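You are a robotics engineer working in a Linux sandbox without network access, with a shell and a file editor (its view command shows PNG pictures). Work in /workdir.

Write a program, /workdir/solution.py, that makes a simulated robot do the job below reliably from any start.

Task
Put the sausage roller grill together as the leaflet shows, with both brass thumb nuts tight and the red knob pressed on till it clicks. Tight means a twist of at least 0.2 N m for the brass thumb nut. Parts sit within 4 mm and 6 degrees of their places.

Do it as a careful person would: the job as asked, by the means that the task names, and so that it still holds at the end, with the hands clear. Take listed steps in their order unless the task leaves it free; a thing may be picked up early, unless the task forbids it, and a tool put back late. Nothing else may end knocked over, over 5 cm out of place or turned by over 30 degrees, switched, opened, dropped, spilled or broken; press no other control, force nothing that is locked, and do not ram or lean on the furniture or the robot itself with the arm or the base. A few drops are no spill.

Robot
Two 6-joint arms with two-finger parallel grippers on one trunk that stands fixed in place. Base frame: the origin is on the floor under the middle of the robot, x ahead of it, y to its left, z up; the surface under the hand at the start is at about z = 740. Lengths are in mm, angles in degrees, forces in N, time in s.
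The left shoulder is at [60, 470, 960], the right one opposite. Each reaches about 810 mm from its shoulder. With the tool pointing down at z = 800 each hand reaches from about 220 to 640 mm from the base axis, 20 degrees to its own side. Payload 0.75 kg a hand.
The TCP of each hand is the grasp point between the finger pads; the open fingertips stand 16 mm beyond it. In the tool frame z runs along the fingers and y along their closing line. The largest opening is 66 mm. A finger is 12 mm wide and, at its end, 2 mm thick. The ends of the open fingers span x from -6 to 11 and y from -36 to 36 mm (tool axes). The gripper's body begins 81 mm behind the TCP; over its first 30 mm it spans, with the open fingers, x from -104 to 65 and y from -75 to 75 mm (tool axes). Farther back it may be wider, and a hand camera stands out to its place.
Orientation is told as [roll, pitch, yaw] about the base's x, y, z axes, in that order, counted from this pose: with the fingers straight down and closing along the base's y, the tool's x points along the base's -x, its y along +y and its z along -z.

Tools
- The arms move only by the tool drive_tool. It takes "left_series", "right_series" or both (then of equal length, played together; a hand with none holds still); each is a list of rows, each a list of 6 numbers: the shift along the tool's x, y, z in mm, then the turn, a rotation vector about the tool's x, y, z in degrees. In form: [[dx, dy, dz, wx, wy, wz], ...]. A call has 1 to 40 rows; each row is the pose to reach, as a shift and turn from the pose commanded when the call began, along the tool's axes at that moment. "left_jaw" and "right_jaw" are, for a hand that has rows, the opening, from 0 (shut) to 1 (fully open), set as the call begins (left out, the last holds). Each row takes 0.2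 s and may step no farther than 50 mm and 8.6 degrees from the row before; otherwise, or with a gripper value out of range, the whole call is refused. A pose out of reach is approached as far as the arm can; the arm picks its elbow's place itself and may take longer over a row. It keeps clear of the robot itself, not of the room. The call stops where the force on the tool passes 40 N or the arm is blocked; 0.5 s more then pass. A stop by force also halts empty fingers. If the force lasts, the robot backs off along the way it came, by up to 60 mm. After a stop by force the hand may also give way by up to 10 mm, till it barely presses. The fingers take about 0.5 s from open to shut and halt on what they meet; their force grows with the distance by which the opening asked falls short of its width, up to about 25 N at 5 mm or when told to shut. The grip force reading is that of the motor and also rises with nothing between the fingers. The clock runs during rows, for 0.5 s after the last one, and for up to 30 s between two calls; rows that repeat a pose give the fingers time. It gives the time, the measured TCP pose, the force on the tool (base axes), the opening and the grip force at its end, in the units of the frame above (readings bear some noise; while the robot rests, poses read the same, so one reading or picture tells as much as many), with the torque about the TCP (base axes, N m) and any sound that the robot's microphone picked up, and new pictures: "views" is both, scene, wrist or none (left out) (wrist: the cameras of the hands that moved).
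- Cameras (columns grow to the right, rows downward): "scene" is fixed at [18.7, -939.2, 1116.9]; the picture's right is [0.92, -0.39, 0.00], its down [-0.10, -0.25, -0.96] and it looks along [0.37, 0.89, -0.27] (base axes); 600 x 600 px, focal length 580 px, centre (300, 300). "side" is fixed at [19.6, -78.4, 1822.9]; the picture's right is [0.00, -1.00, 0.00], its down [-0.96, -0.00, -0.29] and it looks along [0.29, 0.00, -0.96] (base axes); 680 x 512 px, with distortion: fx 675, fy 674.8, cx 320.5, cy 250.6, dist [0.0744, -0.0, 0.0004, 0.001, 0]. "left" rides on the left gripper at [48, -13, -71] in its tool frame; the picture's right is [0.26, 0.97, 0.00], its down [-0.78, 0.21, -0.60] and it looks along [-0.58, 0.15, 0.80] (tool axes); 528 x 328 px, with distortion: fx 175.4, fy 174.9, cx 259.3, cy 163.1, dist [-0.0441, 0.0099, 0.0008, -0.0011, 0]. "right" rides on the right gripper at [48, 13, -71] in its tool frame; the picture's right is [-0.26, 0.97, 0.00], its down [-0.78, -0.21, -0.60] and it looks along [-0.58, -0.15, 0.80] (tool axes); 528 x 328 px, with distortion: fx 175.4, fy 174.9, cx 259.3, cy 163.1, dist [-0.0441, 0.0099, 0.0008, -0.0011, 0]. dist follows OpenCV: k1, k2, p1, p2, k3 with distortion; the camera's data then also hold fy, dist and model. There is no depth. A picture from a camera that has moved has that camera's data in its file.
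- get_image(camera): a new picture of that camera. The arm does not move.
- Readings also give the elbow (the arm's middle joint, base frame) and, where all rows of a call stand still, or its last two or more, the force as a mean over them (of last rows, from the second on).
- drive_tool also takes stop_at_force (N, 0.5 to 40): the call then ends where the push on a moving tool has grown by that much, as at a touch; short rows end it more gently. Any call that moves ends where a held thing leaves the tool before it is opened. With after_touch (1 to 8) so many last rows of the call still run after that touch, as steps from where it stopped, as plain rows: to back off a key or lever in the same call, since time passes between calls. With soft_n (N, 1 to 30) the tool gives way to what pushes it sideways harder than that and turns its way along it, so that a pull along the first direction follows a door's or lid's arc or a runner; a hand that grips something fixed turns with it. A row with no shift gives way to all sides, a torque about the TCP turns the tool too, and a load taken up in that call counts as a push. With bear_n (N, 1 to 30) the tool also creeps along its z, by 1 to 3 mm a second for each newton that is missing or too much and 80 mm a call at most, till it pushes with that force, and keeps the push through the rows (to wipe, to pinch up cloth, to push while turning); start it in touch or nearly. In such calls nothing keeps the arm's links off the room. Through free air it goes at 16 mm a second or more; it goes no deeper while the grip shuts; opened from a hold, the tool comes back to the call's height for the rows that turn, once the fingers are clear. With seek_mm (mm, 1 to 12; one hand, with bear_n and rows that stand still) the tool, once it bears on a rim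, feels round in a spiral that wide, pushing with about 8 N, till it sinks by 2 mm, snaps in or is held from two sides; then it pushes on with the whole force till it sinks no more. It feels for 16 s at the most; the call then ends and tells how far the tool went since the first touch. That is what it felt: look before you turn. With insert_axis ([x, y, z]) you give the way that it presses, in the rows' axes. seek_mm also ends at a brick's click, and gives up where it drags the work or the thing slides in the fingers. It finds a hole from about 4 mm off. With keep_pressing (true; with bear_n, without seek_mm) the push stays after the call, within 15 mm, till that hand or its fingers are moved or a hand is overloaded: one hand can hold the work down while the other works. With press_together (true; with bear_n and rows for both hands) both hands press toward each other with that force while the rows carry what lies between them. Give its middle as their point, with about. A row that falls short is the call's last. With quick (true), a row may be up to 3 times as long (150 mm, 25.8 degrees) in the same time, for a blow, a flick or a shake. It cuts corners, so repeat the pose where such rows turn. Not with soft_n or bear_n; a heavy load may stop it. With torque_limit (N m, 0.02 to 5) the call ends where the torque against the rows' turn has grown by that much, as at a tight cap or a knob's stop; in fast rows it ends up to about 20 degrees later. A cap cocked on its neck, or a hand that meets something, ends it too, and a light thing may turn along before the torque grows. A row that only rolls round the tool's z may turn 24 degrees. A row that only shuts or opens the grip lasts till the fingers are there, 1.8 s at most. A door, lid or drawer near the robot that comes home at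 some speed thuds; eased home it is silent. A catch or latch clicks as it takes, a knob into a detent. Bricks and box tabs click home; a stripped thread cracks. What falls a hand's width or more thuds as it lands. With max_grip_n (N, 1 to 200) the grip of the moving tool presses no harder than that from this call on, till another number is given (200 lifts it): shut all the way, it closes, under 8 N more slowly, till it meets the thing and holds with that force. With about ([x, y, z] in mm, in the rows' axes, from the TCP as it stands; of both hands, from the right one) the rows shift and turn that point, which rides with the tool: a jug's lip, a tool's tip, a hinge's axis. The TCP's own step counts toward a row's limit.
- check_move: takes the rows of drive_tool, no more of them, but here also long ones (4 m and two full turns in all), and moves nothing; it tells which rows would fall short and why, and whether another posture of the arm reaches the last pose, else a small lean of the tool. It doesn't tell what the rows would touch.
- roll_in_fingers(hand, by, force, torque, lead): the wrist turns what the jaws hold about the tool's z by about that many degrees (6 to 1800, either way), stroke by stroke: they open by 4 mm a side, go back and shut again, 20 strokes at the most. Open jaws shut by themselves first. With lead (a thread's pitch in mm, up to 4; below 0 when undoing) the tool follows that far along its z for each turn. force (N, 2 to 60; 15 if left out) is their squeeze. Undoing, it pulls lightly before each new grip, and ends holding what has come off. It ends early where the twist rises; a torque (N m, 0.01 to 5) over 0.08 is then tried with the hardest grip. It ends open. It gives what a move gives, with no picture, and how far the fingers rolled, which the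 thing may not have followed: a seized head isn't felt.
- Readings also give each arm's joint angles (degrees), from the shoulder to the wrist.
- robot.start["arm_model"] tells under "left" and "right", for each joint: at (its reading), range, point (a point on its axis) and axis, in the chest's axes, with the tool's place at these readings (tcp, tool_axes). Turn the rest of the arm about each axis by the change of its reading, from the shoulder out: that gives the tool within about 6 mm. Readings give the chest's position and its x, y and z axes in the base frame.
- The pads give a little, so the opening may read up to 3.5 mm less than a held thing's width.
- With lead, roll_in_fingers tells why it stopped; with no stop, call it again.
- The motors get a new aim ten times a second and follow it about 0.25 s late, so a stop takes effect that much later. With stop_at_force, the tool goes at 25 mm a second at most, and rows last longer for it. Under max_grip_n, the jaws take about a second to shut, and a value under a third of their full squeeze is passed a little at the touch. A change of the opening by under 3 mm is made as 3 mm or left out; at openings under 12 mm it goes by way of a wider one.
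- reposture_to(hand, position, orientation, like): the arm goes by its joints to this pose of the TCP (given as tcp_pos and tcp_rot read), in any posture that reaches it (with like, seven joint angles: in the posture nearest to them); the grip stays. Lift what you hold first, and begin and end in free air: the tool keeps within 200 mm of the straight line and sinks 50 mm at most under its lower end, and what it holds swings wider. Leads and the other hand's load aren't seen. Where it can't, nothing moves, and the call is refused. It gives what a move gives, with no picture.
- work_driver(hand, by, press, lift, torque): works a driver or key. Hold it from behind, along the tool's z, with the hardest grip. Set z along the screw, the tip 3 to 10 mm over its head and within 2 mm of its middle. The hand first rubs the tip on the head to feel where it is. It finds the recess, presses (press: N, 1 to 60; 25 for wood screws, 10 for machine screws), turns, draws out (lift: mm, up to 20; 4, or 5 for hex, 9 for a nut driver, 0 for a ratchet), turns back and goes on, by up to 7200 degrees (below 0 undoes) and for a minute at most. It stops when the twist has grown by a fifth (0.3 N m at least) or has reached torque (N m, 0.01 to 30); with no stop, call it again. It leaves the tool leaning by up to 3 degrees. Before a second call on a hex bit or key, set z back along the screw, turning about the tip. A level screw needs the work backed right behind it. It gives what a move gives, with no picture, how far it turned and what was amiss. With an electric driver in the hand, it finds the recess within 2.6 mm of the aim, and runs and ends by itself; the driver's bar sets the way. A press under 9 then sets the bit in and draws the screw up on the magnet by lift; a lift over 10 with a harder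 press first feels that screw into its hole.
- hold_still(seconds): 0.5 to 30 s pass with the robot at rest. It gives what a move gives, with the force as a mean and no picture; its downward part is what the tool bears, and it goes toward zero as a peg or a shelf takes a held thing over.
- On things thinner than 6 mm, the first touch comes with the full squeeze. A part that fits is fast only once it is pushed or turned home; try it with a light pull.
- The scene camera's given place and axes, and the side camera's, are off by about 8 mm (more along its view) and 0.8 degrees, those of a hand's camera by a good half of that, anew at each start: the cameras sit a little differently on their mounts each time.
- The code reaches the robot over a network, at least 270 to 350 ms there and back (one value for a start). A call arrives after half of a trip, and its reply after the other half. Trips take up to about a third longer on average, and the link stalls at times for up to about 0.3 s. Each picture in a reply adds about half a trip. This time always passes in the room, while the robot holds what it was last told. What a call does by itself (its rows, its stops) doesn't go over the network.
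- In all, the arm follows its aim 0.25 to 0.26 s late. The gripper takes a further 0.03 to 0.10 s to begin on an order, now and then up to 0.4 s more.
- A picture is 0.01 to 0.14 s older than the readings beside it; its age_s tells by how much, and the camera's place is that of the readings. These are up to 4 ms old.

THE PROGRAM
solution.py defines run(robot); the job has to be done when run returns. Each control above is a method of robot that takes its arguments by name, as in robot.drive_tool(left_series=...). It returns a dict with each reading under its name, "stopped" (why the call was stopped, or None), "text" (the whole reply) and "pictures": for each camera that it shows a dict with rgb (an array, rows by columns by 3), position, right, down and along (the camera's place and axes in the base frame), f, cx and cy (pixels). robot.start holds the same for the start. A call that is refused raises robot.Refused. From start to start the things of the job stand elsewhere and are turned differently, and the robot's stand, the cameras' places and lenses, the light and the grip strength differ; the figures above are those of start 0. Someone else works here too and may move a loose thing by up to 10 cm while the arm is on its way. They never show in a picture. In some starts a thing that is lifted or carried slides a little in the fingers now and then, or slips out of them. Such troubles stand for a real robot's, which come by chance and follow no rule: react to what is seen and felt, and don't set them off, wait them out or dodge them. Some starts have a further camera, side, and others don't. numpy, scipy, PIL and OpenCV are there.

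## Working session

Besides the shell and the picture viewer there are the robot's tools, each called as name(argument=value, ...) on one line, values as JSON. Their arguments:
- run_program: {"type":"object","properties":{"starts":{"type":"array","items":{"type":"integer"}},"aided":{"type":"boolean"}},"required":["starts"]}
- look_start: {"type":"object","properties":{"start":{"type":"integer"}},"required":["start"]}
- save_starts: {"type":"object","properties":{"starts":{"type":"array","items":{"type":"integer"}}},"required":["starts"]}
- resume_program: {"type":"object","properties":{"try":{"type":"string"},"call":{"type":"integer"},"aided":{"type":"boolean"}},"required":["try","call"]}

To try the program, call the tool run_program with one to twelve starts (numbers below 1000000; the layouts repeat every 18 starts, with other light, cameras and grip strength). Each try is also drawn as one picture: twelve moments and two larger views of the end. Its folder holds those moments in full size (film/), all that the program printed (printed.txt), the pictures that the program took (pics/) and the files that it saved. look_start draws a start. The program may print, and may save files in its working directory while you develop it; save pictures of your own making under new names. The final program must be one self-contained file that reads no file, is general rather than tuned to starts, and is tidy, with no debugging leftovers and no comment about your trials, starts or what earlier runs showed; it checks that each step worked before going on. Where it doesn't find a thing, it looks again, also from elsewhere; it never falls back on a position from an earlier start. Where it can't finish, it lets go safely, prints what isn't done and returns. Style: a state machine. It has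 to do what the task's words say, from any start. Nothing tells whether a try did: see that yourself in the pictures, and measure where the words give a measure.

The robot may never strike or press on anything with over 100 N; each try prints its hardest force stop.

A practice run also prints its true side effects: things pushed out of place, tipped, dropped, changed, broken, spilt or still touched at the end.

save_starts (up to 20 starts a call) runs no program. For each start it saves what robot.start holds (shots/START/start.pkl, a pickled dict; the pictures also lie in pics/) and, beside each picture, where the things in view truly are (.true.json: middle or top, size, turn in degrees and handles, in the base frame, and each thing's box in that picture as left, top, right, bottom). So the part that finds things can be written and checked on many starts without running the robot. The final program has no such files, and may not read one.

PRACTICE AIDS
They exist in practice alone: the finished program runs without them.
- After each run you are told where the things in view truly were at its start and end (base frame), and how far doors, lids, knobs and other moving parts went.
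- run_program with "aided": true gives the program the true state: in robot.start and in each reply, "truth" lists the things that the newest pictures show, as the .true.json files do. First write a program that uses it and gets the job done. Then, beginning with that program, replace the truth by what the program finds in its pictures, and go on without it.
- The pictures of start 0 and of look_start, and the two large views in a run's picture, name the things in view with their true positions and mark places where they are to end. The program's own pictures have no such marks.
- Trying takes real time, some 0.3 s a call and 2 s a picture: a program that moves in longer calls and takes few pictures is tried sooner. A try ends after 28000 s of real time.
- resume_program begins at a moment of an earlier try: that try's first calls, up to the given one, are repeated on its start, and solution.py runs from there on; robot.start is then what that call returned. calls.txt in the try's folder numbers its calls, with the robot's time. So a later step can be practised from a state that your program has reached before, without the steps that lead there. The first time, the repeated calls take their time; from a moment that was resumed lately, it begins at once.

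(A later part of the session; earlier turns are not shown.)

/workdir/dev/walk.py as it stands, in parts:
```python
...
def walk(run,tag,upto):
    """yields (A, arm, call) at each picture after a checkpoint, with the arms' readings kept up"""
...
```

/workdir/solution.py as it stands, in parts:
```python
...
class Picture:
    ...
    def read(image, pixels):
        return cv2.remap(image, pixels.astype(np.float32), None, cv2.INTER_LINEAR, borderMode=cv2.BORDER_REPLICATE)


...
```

```bash
cd /workdir && cat > dev/unused.py <<'EOF'
import ast,sys,collections,re
src=open('/workdir/solution.py').read(); tree=ast.parse(src)
names=collections.Counter(); 
for n in ast.walk(tree):
    if isinstance(n,ast.Name) and isinstance(n.ctx,ast.Load): names[n.id]+=1
    if isinstance(n,ast.Attribute) and isinstance(n.ctx,ast.Load): names[n.attr]+=1
for n in ast.walk(tree):
    if isinstance(n,(ast.FunctionDef,ast.ClassDef)) and not names[n.name] and not n.name.startswith('__'): print('unused def',n.name,n.lineno)
    if isinstance(n,ast.Attribute) and isinstance(n.ctx,ast.Store) and not names[n.attr]: print('unused attr',n.attr,n.lineno)
for n in tree.body:
    if isinstance(n,ast.Assign):
        for t in n.targets:
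            for m in ast.walk(t):
                if isinstance(m,ast.Name) and not names[m.id]: print('unused const',m.id,m.lineno)
    if isinstance(n,(ast.Import,ast.ImportFrom)):
        for a in n.names:
            if not names[a.asname or a.name]: print('unused import',a.name)
for f in ast.walk(tree):
    if isinstance(f,ast.FunctionDef):
        st={m.id for m in ast.walk(f) if isinstance(m,ast.Name) and isinstance(m.ctx,ast.Store)}|{a.arg for a in f.args.args}
        ld={m.id for m in ast.walk(f) if isinstance(m,ast.Name) and isinstance(m.ctx,ast.Load)}
        for k in st-ld-{'_','self','cls'}: print('unused local',f.name,k,f.lineno)
print('longest line',max(map(len,src.split('\n'))))
EOF
python dev/unused.py; sed -n 1,600p solution.py
```

```text
unused local candidates score 1103
longest line 133
"""Puts the sausage roller grill together: pan, five rollers, two keeper bars, two thumb nuts, knob.

The hand cameras match edge models of the parts to every picture. One filter keeps the poses of the
parts and the errors of the arms, so all moves are planned in true coordinates. Units: mm and degrees.
"""
import collections
import functools
import itertools
import operator
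import re

import cv2
import numpy as np
from scipy.spatial import ConvexHull
from scipy.spatial.transform import Rotation

# ---------------------------------------------------------------- geometry

X, Y, Z = np.eye(3)
DOWN = np.diag([-1.0, 1.0, -1.0])
RAD = np.pi / 180


def unit(v):
    v = np.asarray(v, float)
    return v / np.maximum(np.linalg.norm(v, axis=-1, keepdims=True), 1e-12)


def norm(v):
    return float(np.linalg.norm(v))


def turn(vector):
    """The rotation matrix of a rotation vector."""
    return cv2.Rodrigues(np.asarray(vector, float) * RAD)[0]


def turn_vector(rotation):
    return Rotation.from_matrix(rotation[:3, :3]).as_rotvec(degrees=True)


def frame(position=(0, 0, 0), rotation=None):
    pose = np.eye(4)
    pose[:3, 3] = position
    if rotation is not None:
        pose[:3, :3] = rotation
    return pose


def flat(x, y, z, yaw=0.0):
    return frame((x, y, z), turn(yaw * Z))


def inverse(pose):
    return frame(-pose[:3, :3].T @ pose[:3, 3], pose[:3, :3].T)


def apply(pose, points):
    return np.asarray(points, float) @ pose[:3, :3].T + pose[:3, 3]


def shifted(pose, shift):
    return frame(pose[:3, 3] + shift, pose[:3, :3])


def nudged(pose, twist):
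    """The pose after a shift and a turn about its own origin, both along the outer axes."""
    return frame(pose[:3, 3] + twist[:3], turn(twist[3:]) @ pose[:3, :3])


def difference(pose, start):
    """The twist with which nudged() takes start to pose."""
    return np.r_[pose[:3, 3] - start[:3, 3], turn_vector(pose[:3, :3] @ start[:3, :3].T)]


def yaw_of(pose):
    return float(np.degrees(np.arctan2(pose[1, 0], pose[0, 0])))


def heading(angle):
    return np.array([np.cos(angle * RAD), np.sin(angle * RAD), 0.0])


def wrap(angle):
    return (angle + 180) % 360 - 180


def angle_between(a, b):
    return float(np.degrees(np.arccos(np.clip(unit(a) @ unit(b), -1, 1))))


def swing(a, b):
    """The least rotation that takes direction a to direction b."""
    axis = np.cross(a, b)
    return turn((unit(axis) if norm(axis) > 1e-9 else across(a)[0]) * angle_between(a, b))


def across(axis):
    """Two unit vectors at right angles to the axis and to each other."""
    first = unit(np.cross(X if abs(unit(axis)[0]) < 0.9 else Y, axis))
    return first, np.cross(unit(axis), first)


def pointing(yaw, tilt=0.0, azimuth=0.0):
    """A tool that points down with some yaw, and then leans so that its tip swings toward an azimuth."""
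    return turn(tilt * heading(azimuth - 90)) @ turn(yaw * Z) @ DOWN


# ---------------------------------------------------------------- shapes

NOTHING, STEEL, BLUE, BLACK, BRASS, RED, WOOD, INK = range(8)
COLOURS = np.array([[140, 140, 140], [150, 150, 150], [70, 112, 160], [42, 42, 44], [170, 130, 35],
                    [170, 45, 55], [115, 82, 48], [14, 14, 14]], float)
BORDER, DARK_LINE = 0, 1
FAR = 30.0


class Shape:
    """Convex solids, and the edges, rods and printed marks that a camera can see on them."""

    def __init__(self):
        self.solids, self.curves, self.rods, self.skin = [], [], [], []

    def solid(self, corners, material):
        corners = np.asarray(corners, float)
        hull = ConvexHull(corners)
        planes = np.unique(hull.equations.round(7), axis=0)
        for a, b in {tuple(sorted(pair)) for face in hull.simplices for pair in itertools.combinations(face, 2)}:
            self.skin.append(np.linspace(corners[a], corners[b], min(int(norm(corners[b] - corners[a]) / 5), 40) + 2))
        middle = (corners.min(0) + corners.max(0)) / 2
        self.skin.append(corners.mean(0)[None])
        self.solids.append((planes, material, middle, np.linalg.norm(corners - middle, axis=1).max()))

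    def line(self, a, b, kind=BORDER, inside=NOTHING, step=1.5):
        a, b = np.asarray(a, float), np.asarray(b, float)
        count = max(1, int(norm(b - a) / step + 0.37))
        share = (np.arange(count)[:, None] + 0.5) / count
        self.curves.append((a + share * (b - a), np.tile((b - a) / count, (count, 1)), kind, inside))

    def loop(self, corners, inside=NOTHING):
        for a, b in zip(corners, np.roll(corners, -1, axis=0)):
            self.line(a, b, inside=inside)

    def ring(self, centre, axis, radius, inside=NOTHING, count=32):
        u, v = across(axis)
        angle = np.arange(count)[:, None] * 2 * np.pi / count
        along = (v * np.cos(angle) - u * np.sin(angle)) * radius * 2 * np.pi / count
        self.curves.append((centre + radius * (u * np.cos(angle) + v * np.sin(angle)), along, BORDER, inside))

    def prism(self, base, shift, material, edges=True):
        base = np.asarray(base, float)
        self.solid(np.r_[base, base + shift], material)
        if edges:
            self.loop(base)
            self.loop(base + shift)
            for corner in base:
                self.line(corner, corner + shift)

    def box(self, xs, ys, zs, material, edges=True):
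        base = [(xs[0], ys[0], zs[0]), (xs[1], ys[0], zs[0]), (xs[1], ys[1], zs[0]), (xs[0], ys[1], zs[0])]
        self.prism(base, (zs[1] - zs[0]) * Z, material, edges)

    def rod(self, a, b, radius, material, rings=(True, True)):
        a, b = np.asarray(a, float), np.asarray(b, float)
        u, v = across(b - a)
        angle = np.arange(16)[:, None] * np.pi / 8
        self.prism(a + radius * (u * np.cos(angle) + v * np.sin(angle)), b - a, material, edges=False)
        self.rods.append((a, b, radius))
        for end in itertools.compress((a, b), rings):
            self.ring(end, b - a, radius, count=48 if radius > 10 else 16)

    def finish(self):
        self.points = np.concatenate([c[0] for c in self.curves])
        self.steps = np.concatenate([c[1] for c in self.curves])
        self.kinds = np.concatenate([np.full(len(c[0]), c[2]) for c in self.curves])
        self.insides = np.concatenate([np.full(len(c[0]), c[3]) for c in self.curves])
        skin = np.concatenate(self.skin)
        self.skin = skin[np.unique((skin / 2).round(), axis=0, return_index=True)[1]]
        self.low, self.high = skin.min(0), skin.max(0)
        return self

    def gap(self, points):
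        """How near the nearest of the points comes, up to FAR; below zero where one lies inside."""
        points = points[((points > self.low - FAR) & (points < self.high + FAR)).all(1)]
        if not len(points):
            return FAR
        return min(FAR, *((points @ planes[:, :3].T + planes[:, 3]).max(1).min() for planes, *_ in self.solids))

    def gap_to_box(self, point):
        return norm(point - np.clip(point, self.low, self.high))

    def outline(self, eye):
        """Points on all edges as seen from the eye, their steps, kinds and the colour to their left."""
        points, steps = [self.points], [self.steps]
        for a, b, radius in self.rods:
            axis = unit(b - a)
            toward = eye - a - axis * ((eye - a) @ axis)
            near = min(radius / max(norm(toward), 1e-6), 1.0)
            count = max(1, int(norm(b - a) / 1.5 + 0.37))
            share = (np.arange(count)[:, None] + 0.5) / count
            for side in (-1, 1):
                out = near * unit(toward) + side * np.sqrt(1 - near ** 2) * np.cross(axis, unit(toward))
                points.append(a + share * (b - a) + radius * out)
                steps.append(np.tile((b - a) / count, (count, 1)))
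        points, steps = np.concatenate(points), np.concatenate(steps)
        more = np.zeros(len(points) - len(self.points), int)
        return points, steps, np.r_[self.kinds, more], np.r_[self.insides, more]

    def cast(self, eye, rays):
        """How many ray lengths each ray goes until it meets the shape, and the material there."""
        depth, material = np.full(len(rays), np.inf), np.zeros(len(rays), int)
        lengths = (rays ** 2).sum(1)
        for planes, stuff, middle, radius in self.solids:
            offset = middle - eye
            close = np.flatnonzero(offset @ offset - (rays @ offset) ** 2 / lengths < radius ** 2)
            if not len(close):
                continue
            slope = rays[close] @ planes[:, :3].T
            slope[slope == 0] = 1e-12
            reach = -(planes[:, :3] @ eye + planes[:, 3]) / slope
            enter = np.where(slope < 0, reach, -np.inf).max(1)
            leave = np.where(slope > 0, reach, np.inf).min(1)
            hit = (enter < leave) & (enter > 0) & (enter < depth[close])
            depth[close[hit]], material[close[hit]] = enter[hit], stuff
        return depth, material


def gap_between(these, those):
    """The least gap, up to FAR, between two lists of (shape, pose) pairs."""
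    least = FAR
    for (first, first_pose), (second, second_pose) in itertools.product(these, those):
        relative = inverse(second_pose) @ first_pose
        if second.gap_to_box(apply(relative, (first.low + first.high) / 2)) < norm(first.high - first.low) / 2 + least:
            least = min(least, second.gap(apply(relative, first.skin)), first.gap(apply(inverse(relative), second.skin)))
    return least


# ---------------------------------------------------------------- pictures and edge matching

OPPONENT = np.array([[1 / 3, 1 / 3, 1 / 3], [-1, 0, 1], [-0.5, 1, -0.5]])
OPPONENT_SPREAD = np.array([0.55, 0.16, 0.12])
PEAKS = 4


class Picture:
    """One picture, its lens and the camera pose that came with it."""

    def __init__(self, data):
        self.rgb = np.asarray(data["rgb"], np.float32)[..., :3]
        self.height, self.width = self.rgb.shape[:2]
        self.focal = np.array([data["f"], data.get("fy", data["f"])], float)
        self.centre = np.array([data["cx"], data["cy"]], float) - 0.5
        self.dist = np.array(data.get("dist", np.zeros(5)), float)
        left, _, right = np.linalg.svd(np.c_[data["right"], data["down"], data["along"]])
        self.given = frame(data["position"], left @ right)
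        level = self.rgb.mean(2)
        grey = (np.ptp(self.rgb, axis=2) < 0.25 * level) & (level > 50) & (self.rgb.max(2) < 245)
        if grey.sum() > 2000:
            cast = np.median(self.rgb[grey] / level[grey, None], axis=0)
            self.rgb = self.rgb / cast.astype(np.float32)
        smooth = cv2.GaussianBlur(self.rgb @ OPPONENT.T.astype(np.float32), (0, 0), 0.7)
        self.level = cv2.GaussianBlur(smooth[..., 0], (0, 0), 2.5) + 15
        self.opponent = smooth
        self.slope = [cv2.Sobel(smooth, cv2.CV_32F, dx, 1 - dx, ksize=3, scale=1 / 8) / self.level[..., None]
                      for dx in (1, 0)]

    def project(self, points):
        """The pixels of points given in the camera's frame."""
        x, y = (points[..., :2] / np.maximum(points[..., 2:], 1e-3)).T
        k1, k2, p1, p2, k3 = self.dist
        r2 = np.minimum(x * x + y * y, 9.0)
        gain = 1 + r2 * (k1 + r2 * (k2 + r2 * k3))
        bent = np.array([x * gain + 2 * p1 * x * y + p2 * (r2 + 2 * x * x),
                         y * gain + 2 * p2 * x * y + p1 * (r2 + 2 * y * y)]).T
        return bent * self.focal + self.centre

    def rays(self, pixels):
        """The directions of pixels in the camera's frame."""
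        pixels = np.atleast_2d(pixels).astype(float)
        rays = np.c_[(pixels - self.centre) / self.focal, np.ones(len(pixels))]
        for _ in range(8):
            rays[:, :2] += (pixels - self.project(rays)) / self.focal
        return rays

    def shows(self, pixels, border=3):
        return ((pixels > border) & (pixels < [self.width - 1 - border, self.height - 1 - border])).all(-1)

    def looks_like(self, material):
        """Which pixels could show a material."""
        level = self.opponent[..., 0]
        tint = self.opponent[..., 1:] / (level[..., None] + 15) / [0.25, 0.1]
        coloured = np.array([BLUE, BRASS, RED, WOOD])
        strength = tint @ unit(COLOURS[coloured] @ OPPONENT[1:].T / [0.25, 0.1]).T
        if material in coloured:
            return (coloured[strength.argmax(-1)] == material) & (strength.max(-1) > (0.9 if material == BLUE else 1.3))
        board = level[strength[..., 0] > 2]
        board = np.median(board) if len(board) > 500 else 0.8 * np.median(level)
        if material == BLACK:
            return (level < 0.95 * board) & (strength.max(-1) < 1.6)
        return (level > 0.75 * board) & (strength.max(-1) < 1.1)

    def beyond_board(self):
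        """One for the pixels that do not lie well inside the outline of the board's blue."""
        blue = cv2.morphologyEx(self.looks_like(BLUE).astype(np.uint8), cv2.MORPH_OPEN, np.ones((3, 3)))
        _, labels, stats, _ = cv2.connectedComponentsWithStats(blue)
        areas, inside = np.r_[0, stats[1:, cv2.CC_STAT_AREA]], np.zeros(blue.shape, np.float32)
        for label in np.flatnonzero(areas > max(150, areas.max() / 8)):
            cv2.fillConvexPoly(inside, cv2.convexHull(cv2.findNonZero((labels == label).astype(np.uint8))), 1)
        return 1 - cv2.erode(inside, np.ones((9, 9)))

    @staticmethod
    def read(image, pixels):
        return cv2.remap(image, pixels.astype(np.float32), None, cv2.INTER_LINEAR, borderMode=cv2.BORDER_REPLICATE)


def cast_all(things, eye, rays):
    """Depth, material and index of the first of the (shape, pose) pairs that each ray meets."""
    depth, material, owner = np.full(len(rays), np.inf), np.zeros(len(rays), int), np.full(len(rays), -1)
    for index, (shape, pose) in enumerate(things):
        local = inverse(pose)
        near, stuff = shape.cast(apply(local, eye), rays @ local[:3, :3].T)
        nearer = near < depth
        depth[nearer], material[nearer], owner[nearer] = near[nearer], stuff[nearer], index
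    return depth, material, owner


class Edges:
    """The model edges that a camera should see, each with the picture's edges that lie near it."""

    def __init__(self, picture, camera, things, wanted, spacing=4.0):
        eye, view = camera[:3, 3], inverse(camera)
        rows = []
        for index in wanted:
            shape, pose = things[index]
            points, steps, kinds, insides = shape.outline(apply(inverse(pose), eye))
            points, steps = apply(pose, points), steps @ pose[:3, :3].T
            local = apply(view, points)
            pixels = picture.project(local)
            along = picture.project(local + 0.01 * steps @ view[:3, :3].T) * 100 - pixels * 100
            length = np.linalg.norm(along, axis=1)
            keep = (local[:, 2] > 8) & picture.shows(pixels) & (length > 0.05)
            keep &= (np.diff(np.cumsum(np.minimum(length, spacing) * keep) // spacing, prepend=0) > 0) | (kinds > 0)
            rows.append((points[keep], pixels[keep], unit(along[keep]), kinds[keep], insides[keep],
                         np.full(keep.sum(), index), np.flatnonzero(keep)))
        points, pixels, along, kinds, insides, owner, number = (np.concatenate(c) for c in zip(*rows))
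        normals = np.c_[-along[:, 1], along[:, 0]]
        count = len(points)
        beside = picture.rays(np.r_[pixels + 1.2 * normals, pixels - 1.2 * normals]) @ camera[:3, :3].T
        depth, material, _ = cast_all(things, eye, np.r_[points - eye, beside])
        distance = np.linalg.norm(points - eye, axis=1)
        keep = (1 - depth[:count]) * distance < 0.6
        ahead, behind = material[count:2 * count], np.where(insides > 0, insides, material[2 * count:])
        self.points, self.pixels, self.normals = points[keep], pixels[keep], normals[keep]
        self.owner, self.number = owner[keep], number[keep]
        local = apply(view, self.points)
        moved = picture.project(local[:, None] + 0.01 * view[:3, :3].T[None]) if len(local) else np.zeros((0, 3, 2))
        self.gain = ((moved - self.pixels[:, None]) * self.normals[:, None]).sum(2) * 100
        self.kinds, self.ahead, self.behind = kinds[keep], ahead[keep], behind[keep]

    def search(self, picture, reach):
        """Looks across each model edge for changes of the colours that should meet there."""
        kinds, ahead, behind = self.kinds, self.ahead, self.behind
        ticks = np.arange(-reach - 1, reach + 1.1, 0.5)
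        spots = self.pixels[:, None] + ticks[None, :, None] * self.normals[:, None]
        slope_x, slope_y = (picture.read(slope, spots) for slope in picture.slope)
        nx, ny = self.normals[:, 0, None, None], self.normals[:, 1, None, None]
        over, along = slope_x * nx + slope_y * ny, slope_y * nx - slope_x * ny
        first, second = COLOURS[ahead] @ OPPONENT.T, COLOURS[behind] @ OPPONENT.T
        change = (first - second) / ((first[:, :1] + second[:, :1]) / 2 + 15)
        change[(np.minimum(ahead, behind) == NOTHING) & (np.maximum(ahead, behind) != BLACK), 0] = 0
        contrast = np.linalg.norm(change / OPPONENT_SPREAD, axis=1)
        self.telling = contrast > 1.1
        blend = change / OPPONENT_SPREAD ** 2 / np.maximum(contrast, 1e-6)[:, None] ** 2
        signed = (np.einsum("ntc,nc->nt", over, blend) - 0.6 * np.abs(np.einsum("ntc,nc->nt", along, blend))) / 0.12
        plain = (np.hypot(over[..., 0], 0.5 * over[..., 1]) - 0.6 * np.hypot(along[..., 0], 0.5 * along[..., 1])) / 0.05
        response = np.where(self.telling[:, None], signed, plain)
        dark = kinds == DARK_LINE
        if dark.any():
            grey = picture.read(picture.opponent[..., 0], spots[dark])
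            sides = np.minimum(np.roll(grey, 6, axis=1), np.roll(grey, -6, axis=1))
            depth = cv2.GaussianBlur(grey, (7, 1), 2.0, sigmaY=0)
            valley = (depth <= np.roll(depth, 1, axis=1)) & (depth < np.roll(depth, -1, axis=1))
            response[dark] = np.where(valley, (sides - grey) / (sides + 15) / 0.15, 0)
        left, middle, right = response[:, :-2], response[:, 1:-1], response[:, 2:]
        height = np.where((middle >= left) & (middle > right) & (middle > 0.12), middle, 0)
        height *= picture.shows(spots[:, 1:-1], 1)
        border = (np.minimum(ahead, behind) == NOTHING) & (np.maximum(ahead, behind) == BLUE)
        if reach > 6 and border.any():
            height[border] *= picture.read(picture.beyond_board, spots[border, 1:-1])
        exact = ticks[1:-1] + 0.25 * (right - left) / np.maximum(2 * middle - left - right, 1e-6)
        if dark.any():
            left, middle, right = depth[:, :-2], depth[:, 1:-1], depth[:, 2:]
            exact[dark] = ticks[1:-1] + 0.25 * (left - right) / np.maximum(left + right - 2 * middle, 1e-6)
        rank = np.argsort(-np.tanh(height) + np.abs(ticks[1:-1]) * 0.3 / reach * (height > 0), axis=1)[:, :PEAKS]
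        self.strengths = np.tanh(np.take_along_axis(height, rank, 1)) ** 2
        self.offsets = np.take_along_axis(exact, rank, 1) * (self.strengths > 0)
        self.telling |= dark

    def jacobian(self, pivot):
        """Pixels across each edge for a twist of its point about the pivot."""
        return np.c_[self.gain, np.cross(self.points - pivot, self.gain) * RAD]

    def weigh(self, shifts, blur):
        """For edges shifted by so many pixels: the weight of each match, its offset and its score."""
        fit = self.strengths * np.exp(-0.5 * ((self.offsets - shifts[..., None]) / blur) ** 2)
        total = fit.sum(-1)
        return total / (total + 0.15), (fit * self.offsets).sum(-1) / (total + 1e-9), np.log1p(total / 0.3)

    def solve(self, jacobian, mean, covariance, blurs, starts=1, noise=2.5, rows=None):
        """The parameters that lay the model's edges best on the picture's, and the information gained."""
        worth = np.where(self.telling, 1.0, 0.6) / noise ** 2 * (1 if rows is None else rows)
        prior = np.linalg.inv(covariance)
        spread = np.random.default_rng(0).standard_normal((starts, len(mean))) @ np.linalg.cholesky(covariance).T
        guesses = (mean + spread) * (np.arange(starts) > 0)[:, None]
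        for step, blur in enumerate(blurs):
            weight, offset, score = self.weigh(guesses @ jacobian.T, blur)
            if step >= len(blurs) // 3 and len(guesses) > 6:
                best = np.argsort(-self.merit(score, worth, guesses - mean, prior))[:max(6, len(guesses) // 2)]
                guesses, weight, offset = guesses[best], weight[best], offset[best]
            weight = weight * worth / max(1.0, blur / 1.5)
            gained = np.einsum("hn,ni->hin", weight, jacobian) @ jacobian
            pull = (weight * offset) @ jacobian + prior @ mean
            guesses = np.linalg.solve(gained + prior, pull[..., None])[..., 0]
        weight, _, score = self.weigh(guesses @ jacobian.T, blurs[-1])
        best = int(np.argmax(self.merit(score, worth, guesses - mean, prior)))
        self.weight = weight[best]
        return guesses[best], gained[best]

    @staticmethod
    def merit(score, worth, away, prior):
        return score @ worth - 0.5 * ((away @ prior) * away).sum(1)


# ---------------------------------------------------------------- the parts

TABLE_TOP, BOARD_TOP = 740.0, 752.0
BOARD_HALF = np.array([160.0, 440.0])
BODY_HALF = np.array([100.0, 123.5])
WALLS = (-52.5, 117.5)
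BAY_MIDDLE, BAY_FLOOR, LIP_TOP, SLOT_BOTTOM, WALL_TOP = 32.5, 46.0, 69.0, 80.0, 108.0
SLOTS = 33.0 * np.arange(-2, 3)
STUD_X, STUD_TOP, PIN_TOP = 90.0, 131.5, 122.0
SPINDLE, BOX_TOP = np.array([-45.1, -94.5, 73.5]), 60.0
ROLLER_RADIUS, PIN_RADIUS, CRADLE_HEIGHT = 12.5, 3.5, 21.5
BAR_HEIGHT, NUT_HEIGHT, NUT_BOSS, NUT_RADIUS, KNOB_HEIGHT, KNOB_RADIUS = 10.5, 16.0, 7.0, 13.0, 21.5, 17.5
FINGERTIP, PAD_MIDDLE = 16.0, 3.0


def rectangle(half, z=0.0):
    return np.array([(-half[0], -half[1], z), (half[0], -half[1], z), (half[0], half[1], z), (-half[0], half[1], z)])


def board_shape():
    shape = Shape()
    shape.prism(rectangle(BOARD_HALF), (TABLE_TOP - BOARD_TOP) * Z, BLUE, edges=False)
    for z in (0, TABLE_TOP - BOARD_TOP):
        shape.loop(rectangle(BOARD_HALF, z))
    return shape.finish()


def body_shape():
    """x runs from the label to the back, y from the control box to the far wall."""
    shape, (deep, wide), feet = Shape(), BODY_HALF, 5.0
    box_side, bay = WALLS[0] - 6, (WALLS[0] + 6, WALLS[1] - 6)
    shape.box((-deep, deep), (box_side, wide), (feet, BAY_FLOOR), STEEL, edges=False)
    shape.box((-deep, deep), (-wide, box_side), (feet, BOX_TOP), STEEL, edges=False)
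    shape.box((deep - 5.4, deep), bay, (BAY_FLOOR, LIP_TOP), STEEL)
    shape.loop(rectangle(BODY_HALF, feet))
    shape.loop(rectangle((deep, (wide + box_side) / 2), BOX_TOP) + (box_side - wide) / 2 * Y)
    shape.loop(rectangle((deep, (bay[1] - bay[0]) / 2), BAY_FLOOR) + BAY_MIDDLE * Y)
    for x in (-deep, deep):
        for y, low, high in ((-wide, feet, BOX_TOP), (box_side, BOX_TOP, WALL_TOP), (bay[0], BAY_FLOOR, WALL_TOP),
                             (bay[1], BAY_FLOOR, WALL_TOP), (wide, feet, WALL_TOP)):
            shape.line((x, y, low), (x, y, high))
    notch = [(-7.5, WALL_TOP), (-4.6, WALL_TOP - 3.3), (-4.6, SLOT_BOTTOM)]
    notch += [(-x, z) for x, z in reversed(notch)]
    comb = [(-deep, WALL_TOP)] + [(slot + x, z) for slot in SLOTS for x, z in notch] + [(deep, WALL_TOP)]
    for wall in WALLS:
        shape.box((-deep, deep), (wall - 6, wall + 6), (BAY_FLOOR, SLOT_BOTTOM), STEEL, edges=False)
        for tooth in np.split(np.array([(-deep, SLOT_BOTTOM), *comb, (deep, SLOT_BOTTOM)]), range(5, 34, 6)):
            shape.prism([(x, wall - 6, z) for x, z in tooth], 12 * Y, STEEL, edges=False)
        for ((xa, za), (xb, zb)), y in itertools.product(itertools.pairwise(comb), (wall - 6, wall + 6)):
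            shape.line((xa, y, za), (xb, y, zb))
        for x, z in comb:
            shape.line((x, wall - 6, z), (x, wall + 6, z))
        for x, top in ((-STUD_X, STUD_TOP), (STUD_X, PIN_TOP)):
            shape.rod((x, wall, WALL_TOP), (x, wall, top), 2.8, STEEL, (False, True))
    dial = np.r_[SPINDLE[:2], BOX_TOP + 1.8]
    shape.rod(dial, SPINDLE, 2.8, STEEL, (False, True))
    shape.ring(np.array([40.5, -94.7, BOX_TOP + 2.4]), Z, 4.3, RED, 16)
    for angle in np.linspace(-120, 120, 11):
        dot = dial + 24 * heading(angle)
        for way in (heading(angle), heading(angle + 90)):
            shape.line(dot - 5 * way, dot + 5 * way, DARK_LINE, step=10)
    for x in np.linspace(-60, 60, 13):
        shape.line((x, -wide, 14), (x, -wide, 39.7), DARK_LINE, step=8)
    shape.loop(np.array([(-deep, 98, 11), (-deep, -34, 11), (-deep, -34, 28), (-deep, 98, 28)]), RED)
    return shape.finish()


def pan_shape():
    """The origin lies under the middle of the tray, and the handle points along -x."""
    shape, deep, wide, high = Shape(), 94.2, 77.5, 15.2
    shape.box((-deep, deep), (-wide, wide), (0, 2), STEEL, edges=False)
    for side in (-1, 1):
        shape.box(sorted((side * deep, side * (deep - 2.5))), (-wide, wide), (0, high), STEEL, edges=False)
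        shape.box((-deep, deep), sorted((side * wide, side * (wide - 2.5))), (0, high), STEEL, edges=False)
    for z in (0, high):
        corners = rectangle((deep, wide), z)
        for a, b in zip(corners, np.roll(corners, -1, axis=0)):
            shape.line(a + 5 * unit(b - a), b - 5 * unit(b - a))
    shape.box((-117.8, -deep), (-21.3, 21.3), (2, 18.4), BLACK)
    return shape.finish()


def roller_shape():
    shape = Shape()
    shape.rod(-74 * Y, 74 * Y, ROLLER_RADIUS, STEEL)
    for end in (-Y, Y):
        shape.rod(74 * end, 78 * end, 10.5, STEEL, (False, True))
        shape.rod(78 * end, 94 * end, PIN_RADIUS, STEEL, (False, True))
    return shape.finish()


def bar_shape():
    shape = Shape()
    shape.prism(rectangle((100, 7.7)), BAR_HEIGHT * Z, BLACK)
    for x in (-STUD_X, STUD_X):
        shape.ring(np.array([x, 0, BAR_HEIGHT]), Z, 3.7, INK, 20)
    return shape.finish()


def nut_shape():
    shape = Shape()
    shape.rod(NUT_BOSS * Z, NUT_HEIGHT * Z, NUT_RADIUS, BRASS)
    shape.rod(0 * Z, NUT_BOSS * Z, 7, BRASS, (True, False))
    shape.ring(NUT_HEIGHT * Z, Z, 2.6, INK, 16)
    return shape.finish()


def knob_shape():
    shape = Shape()
    shape.rod(0 * Z, KNOB_HEIGHT * Z, KNOB_RADIUS, RED)
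    return shape.finish()


def cradle_shape():
    shape = Shape()
    for rail in ((80.4, 90.5), (-90.5, -80.4)):
        shape.box((-135, 135), rail, (0, 17.2), WOOD)
        for x, side in itertools.product(1 + 58 * np.arange(-2, 3), (-1, 1)):
            shape.box(sorted((x + 3.5 * side, x + 13 * side)), rail, (17.2, 24.1), WOOD)
    for x in (-87.2, 87.2):
        shape.box((x - 8, x + 8), (-80.4, 80.4), (0, 4.6), WOOD)
    return shape.finish()


def finger_shape(side):
    """One finger in tool axes, with its pad at y = 0."""
    shape, mirror = Shape(), np.array([1, side, 1])
    far_tip, near_tip, back_tip = mirror * [(-1, 0, FINGERTIP), (8.6, 0, FINGERTIP), (8.6, 2, FINGERTIP)]
    far_root, back_root = mirror * [(-26.1, 6.8, -55), (16.9, 20.2, -25)]
    rest = mirror * [(-1, 2, FINGERTIP), (17, 4, -25), (-26.1, 33.5, -55), (20, 6.8, -45), (20, 29, -45)]
    shape.solid([far_tip, near_tip, back_tip, far_root, back_root, *rest], BLACK)
    profile = ((20, -38), (27, -45), (31, -52), (31, -62), (-28, -58), (-28, -80), (22, -80))
    shape.solid(mirror * [(x, y, z) for x, z in profile for y in (6, 28)], BLACK)
    for a, b in ((far_tip, near_tip), (far_tip, far_root), (back_tip, back_root)):
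        shape.line(a, b, step=0.8)
    return shape.finish()


def hand_shape():
    """The gripper's body and the housings on either side of it, in tool axes."""
    shape = Shape()
    shape.box((-30, 30), (-75, 75), (-115, -81), BLACK)
    shape.box((-104, 30), (-30, 30), (-200, -81), BLACK)
    shape.box((-117, -104), (-30, 30), (-138, -102), BLACK)
    shape.box((30, 65), (-35, 35), (-115, -75), BLACK)
    return shape.finish()


def room_shape():
    """The table, and the room behind the board where the leaflet leans, in the board's frame."""
    shape, table = Shape(), TABLE_TOP - BOARD_TOP
    shape.box((-600, 600), (-900, 900), (table - 100, table), NOTHING)
    shape.prism([(180, -330, table), (420, -330, table), (420, -330, 260), (290, -330, 260)], 660 * Y, NOTHING)
    return shape.finish()


SHAPES = {"board": board_shape(), "body": body_shape(), "pan": pan_shape(), "roller": roller_shape(),
          "bar": bar_shape(), "nut": nut_shape(), "knob": knob_shape(), "cradle": cradle_shape()}
SEATS = [frame((1 + 58 * k, 0, CRADLE_HEIGHT)) for k in range(-2, 3)]
FINGERS, HAND, ROOM = (finger_shape(-1), finger_shape(1)), hand_shape(), room_shape()
HAND_CORNERS = HAND.skin[ConvexHull(HAND.skin).vertices]


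# ---------------------------------------------------------------- the arms

JOINT_AXES = np.array([Z, Y, Y, X, Y, X])
```

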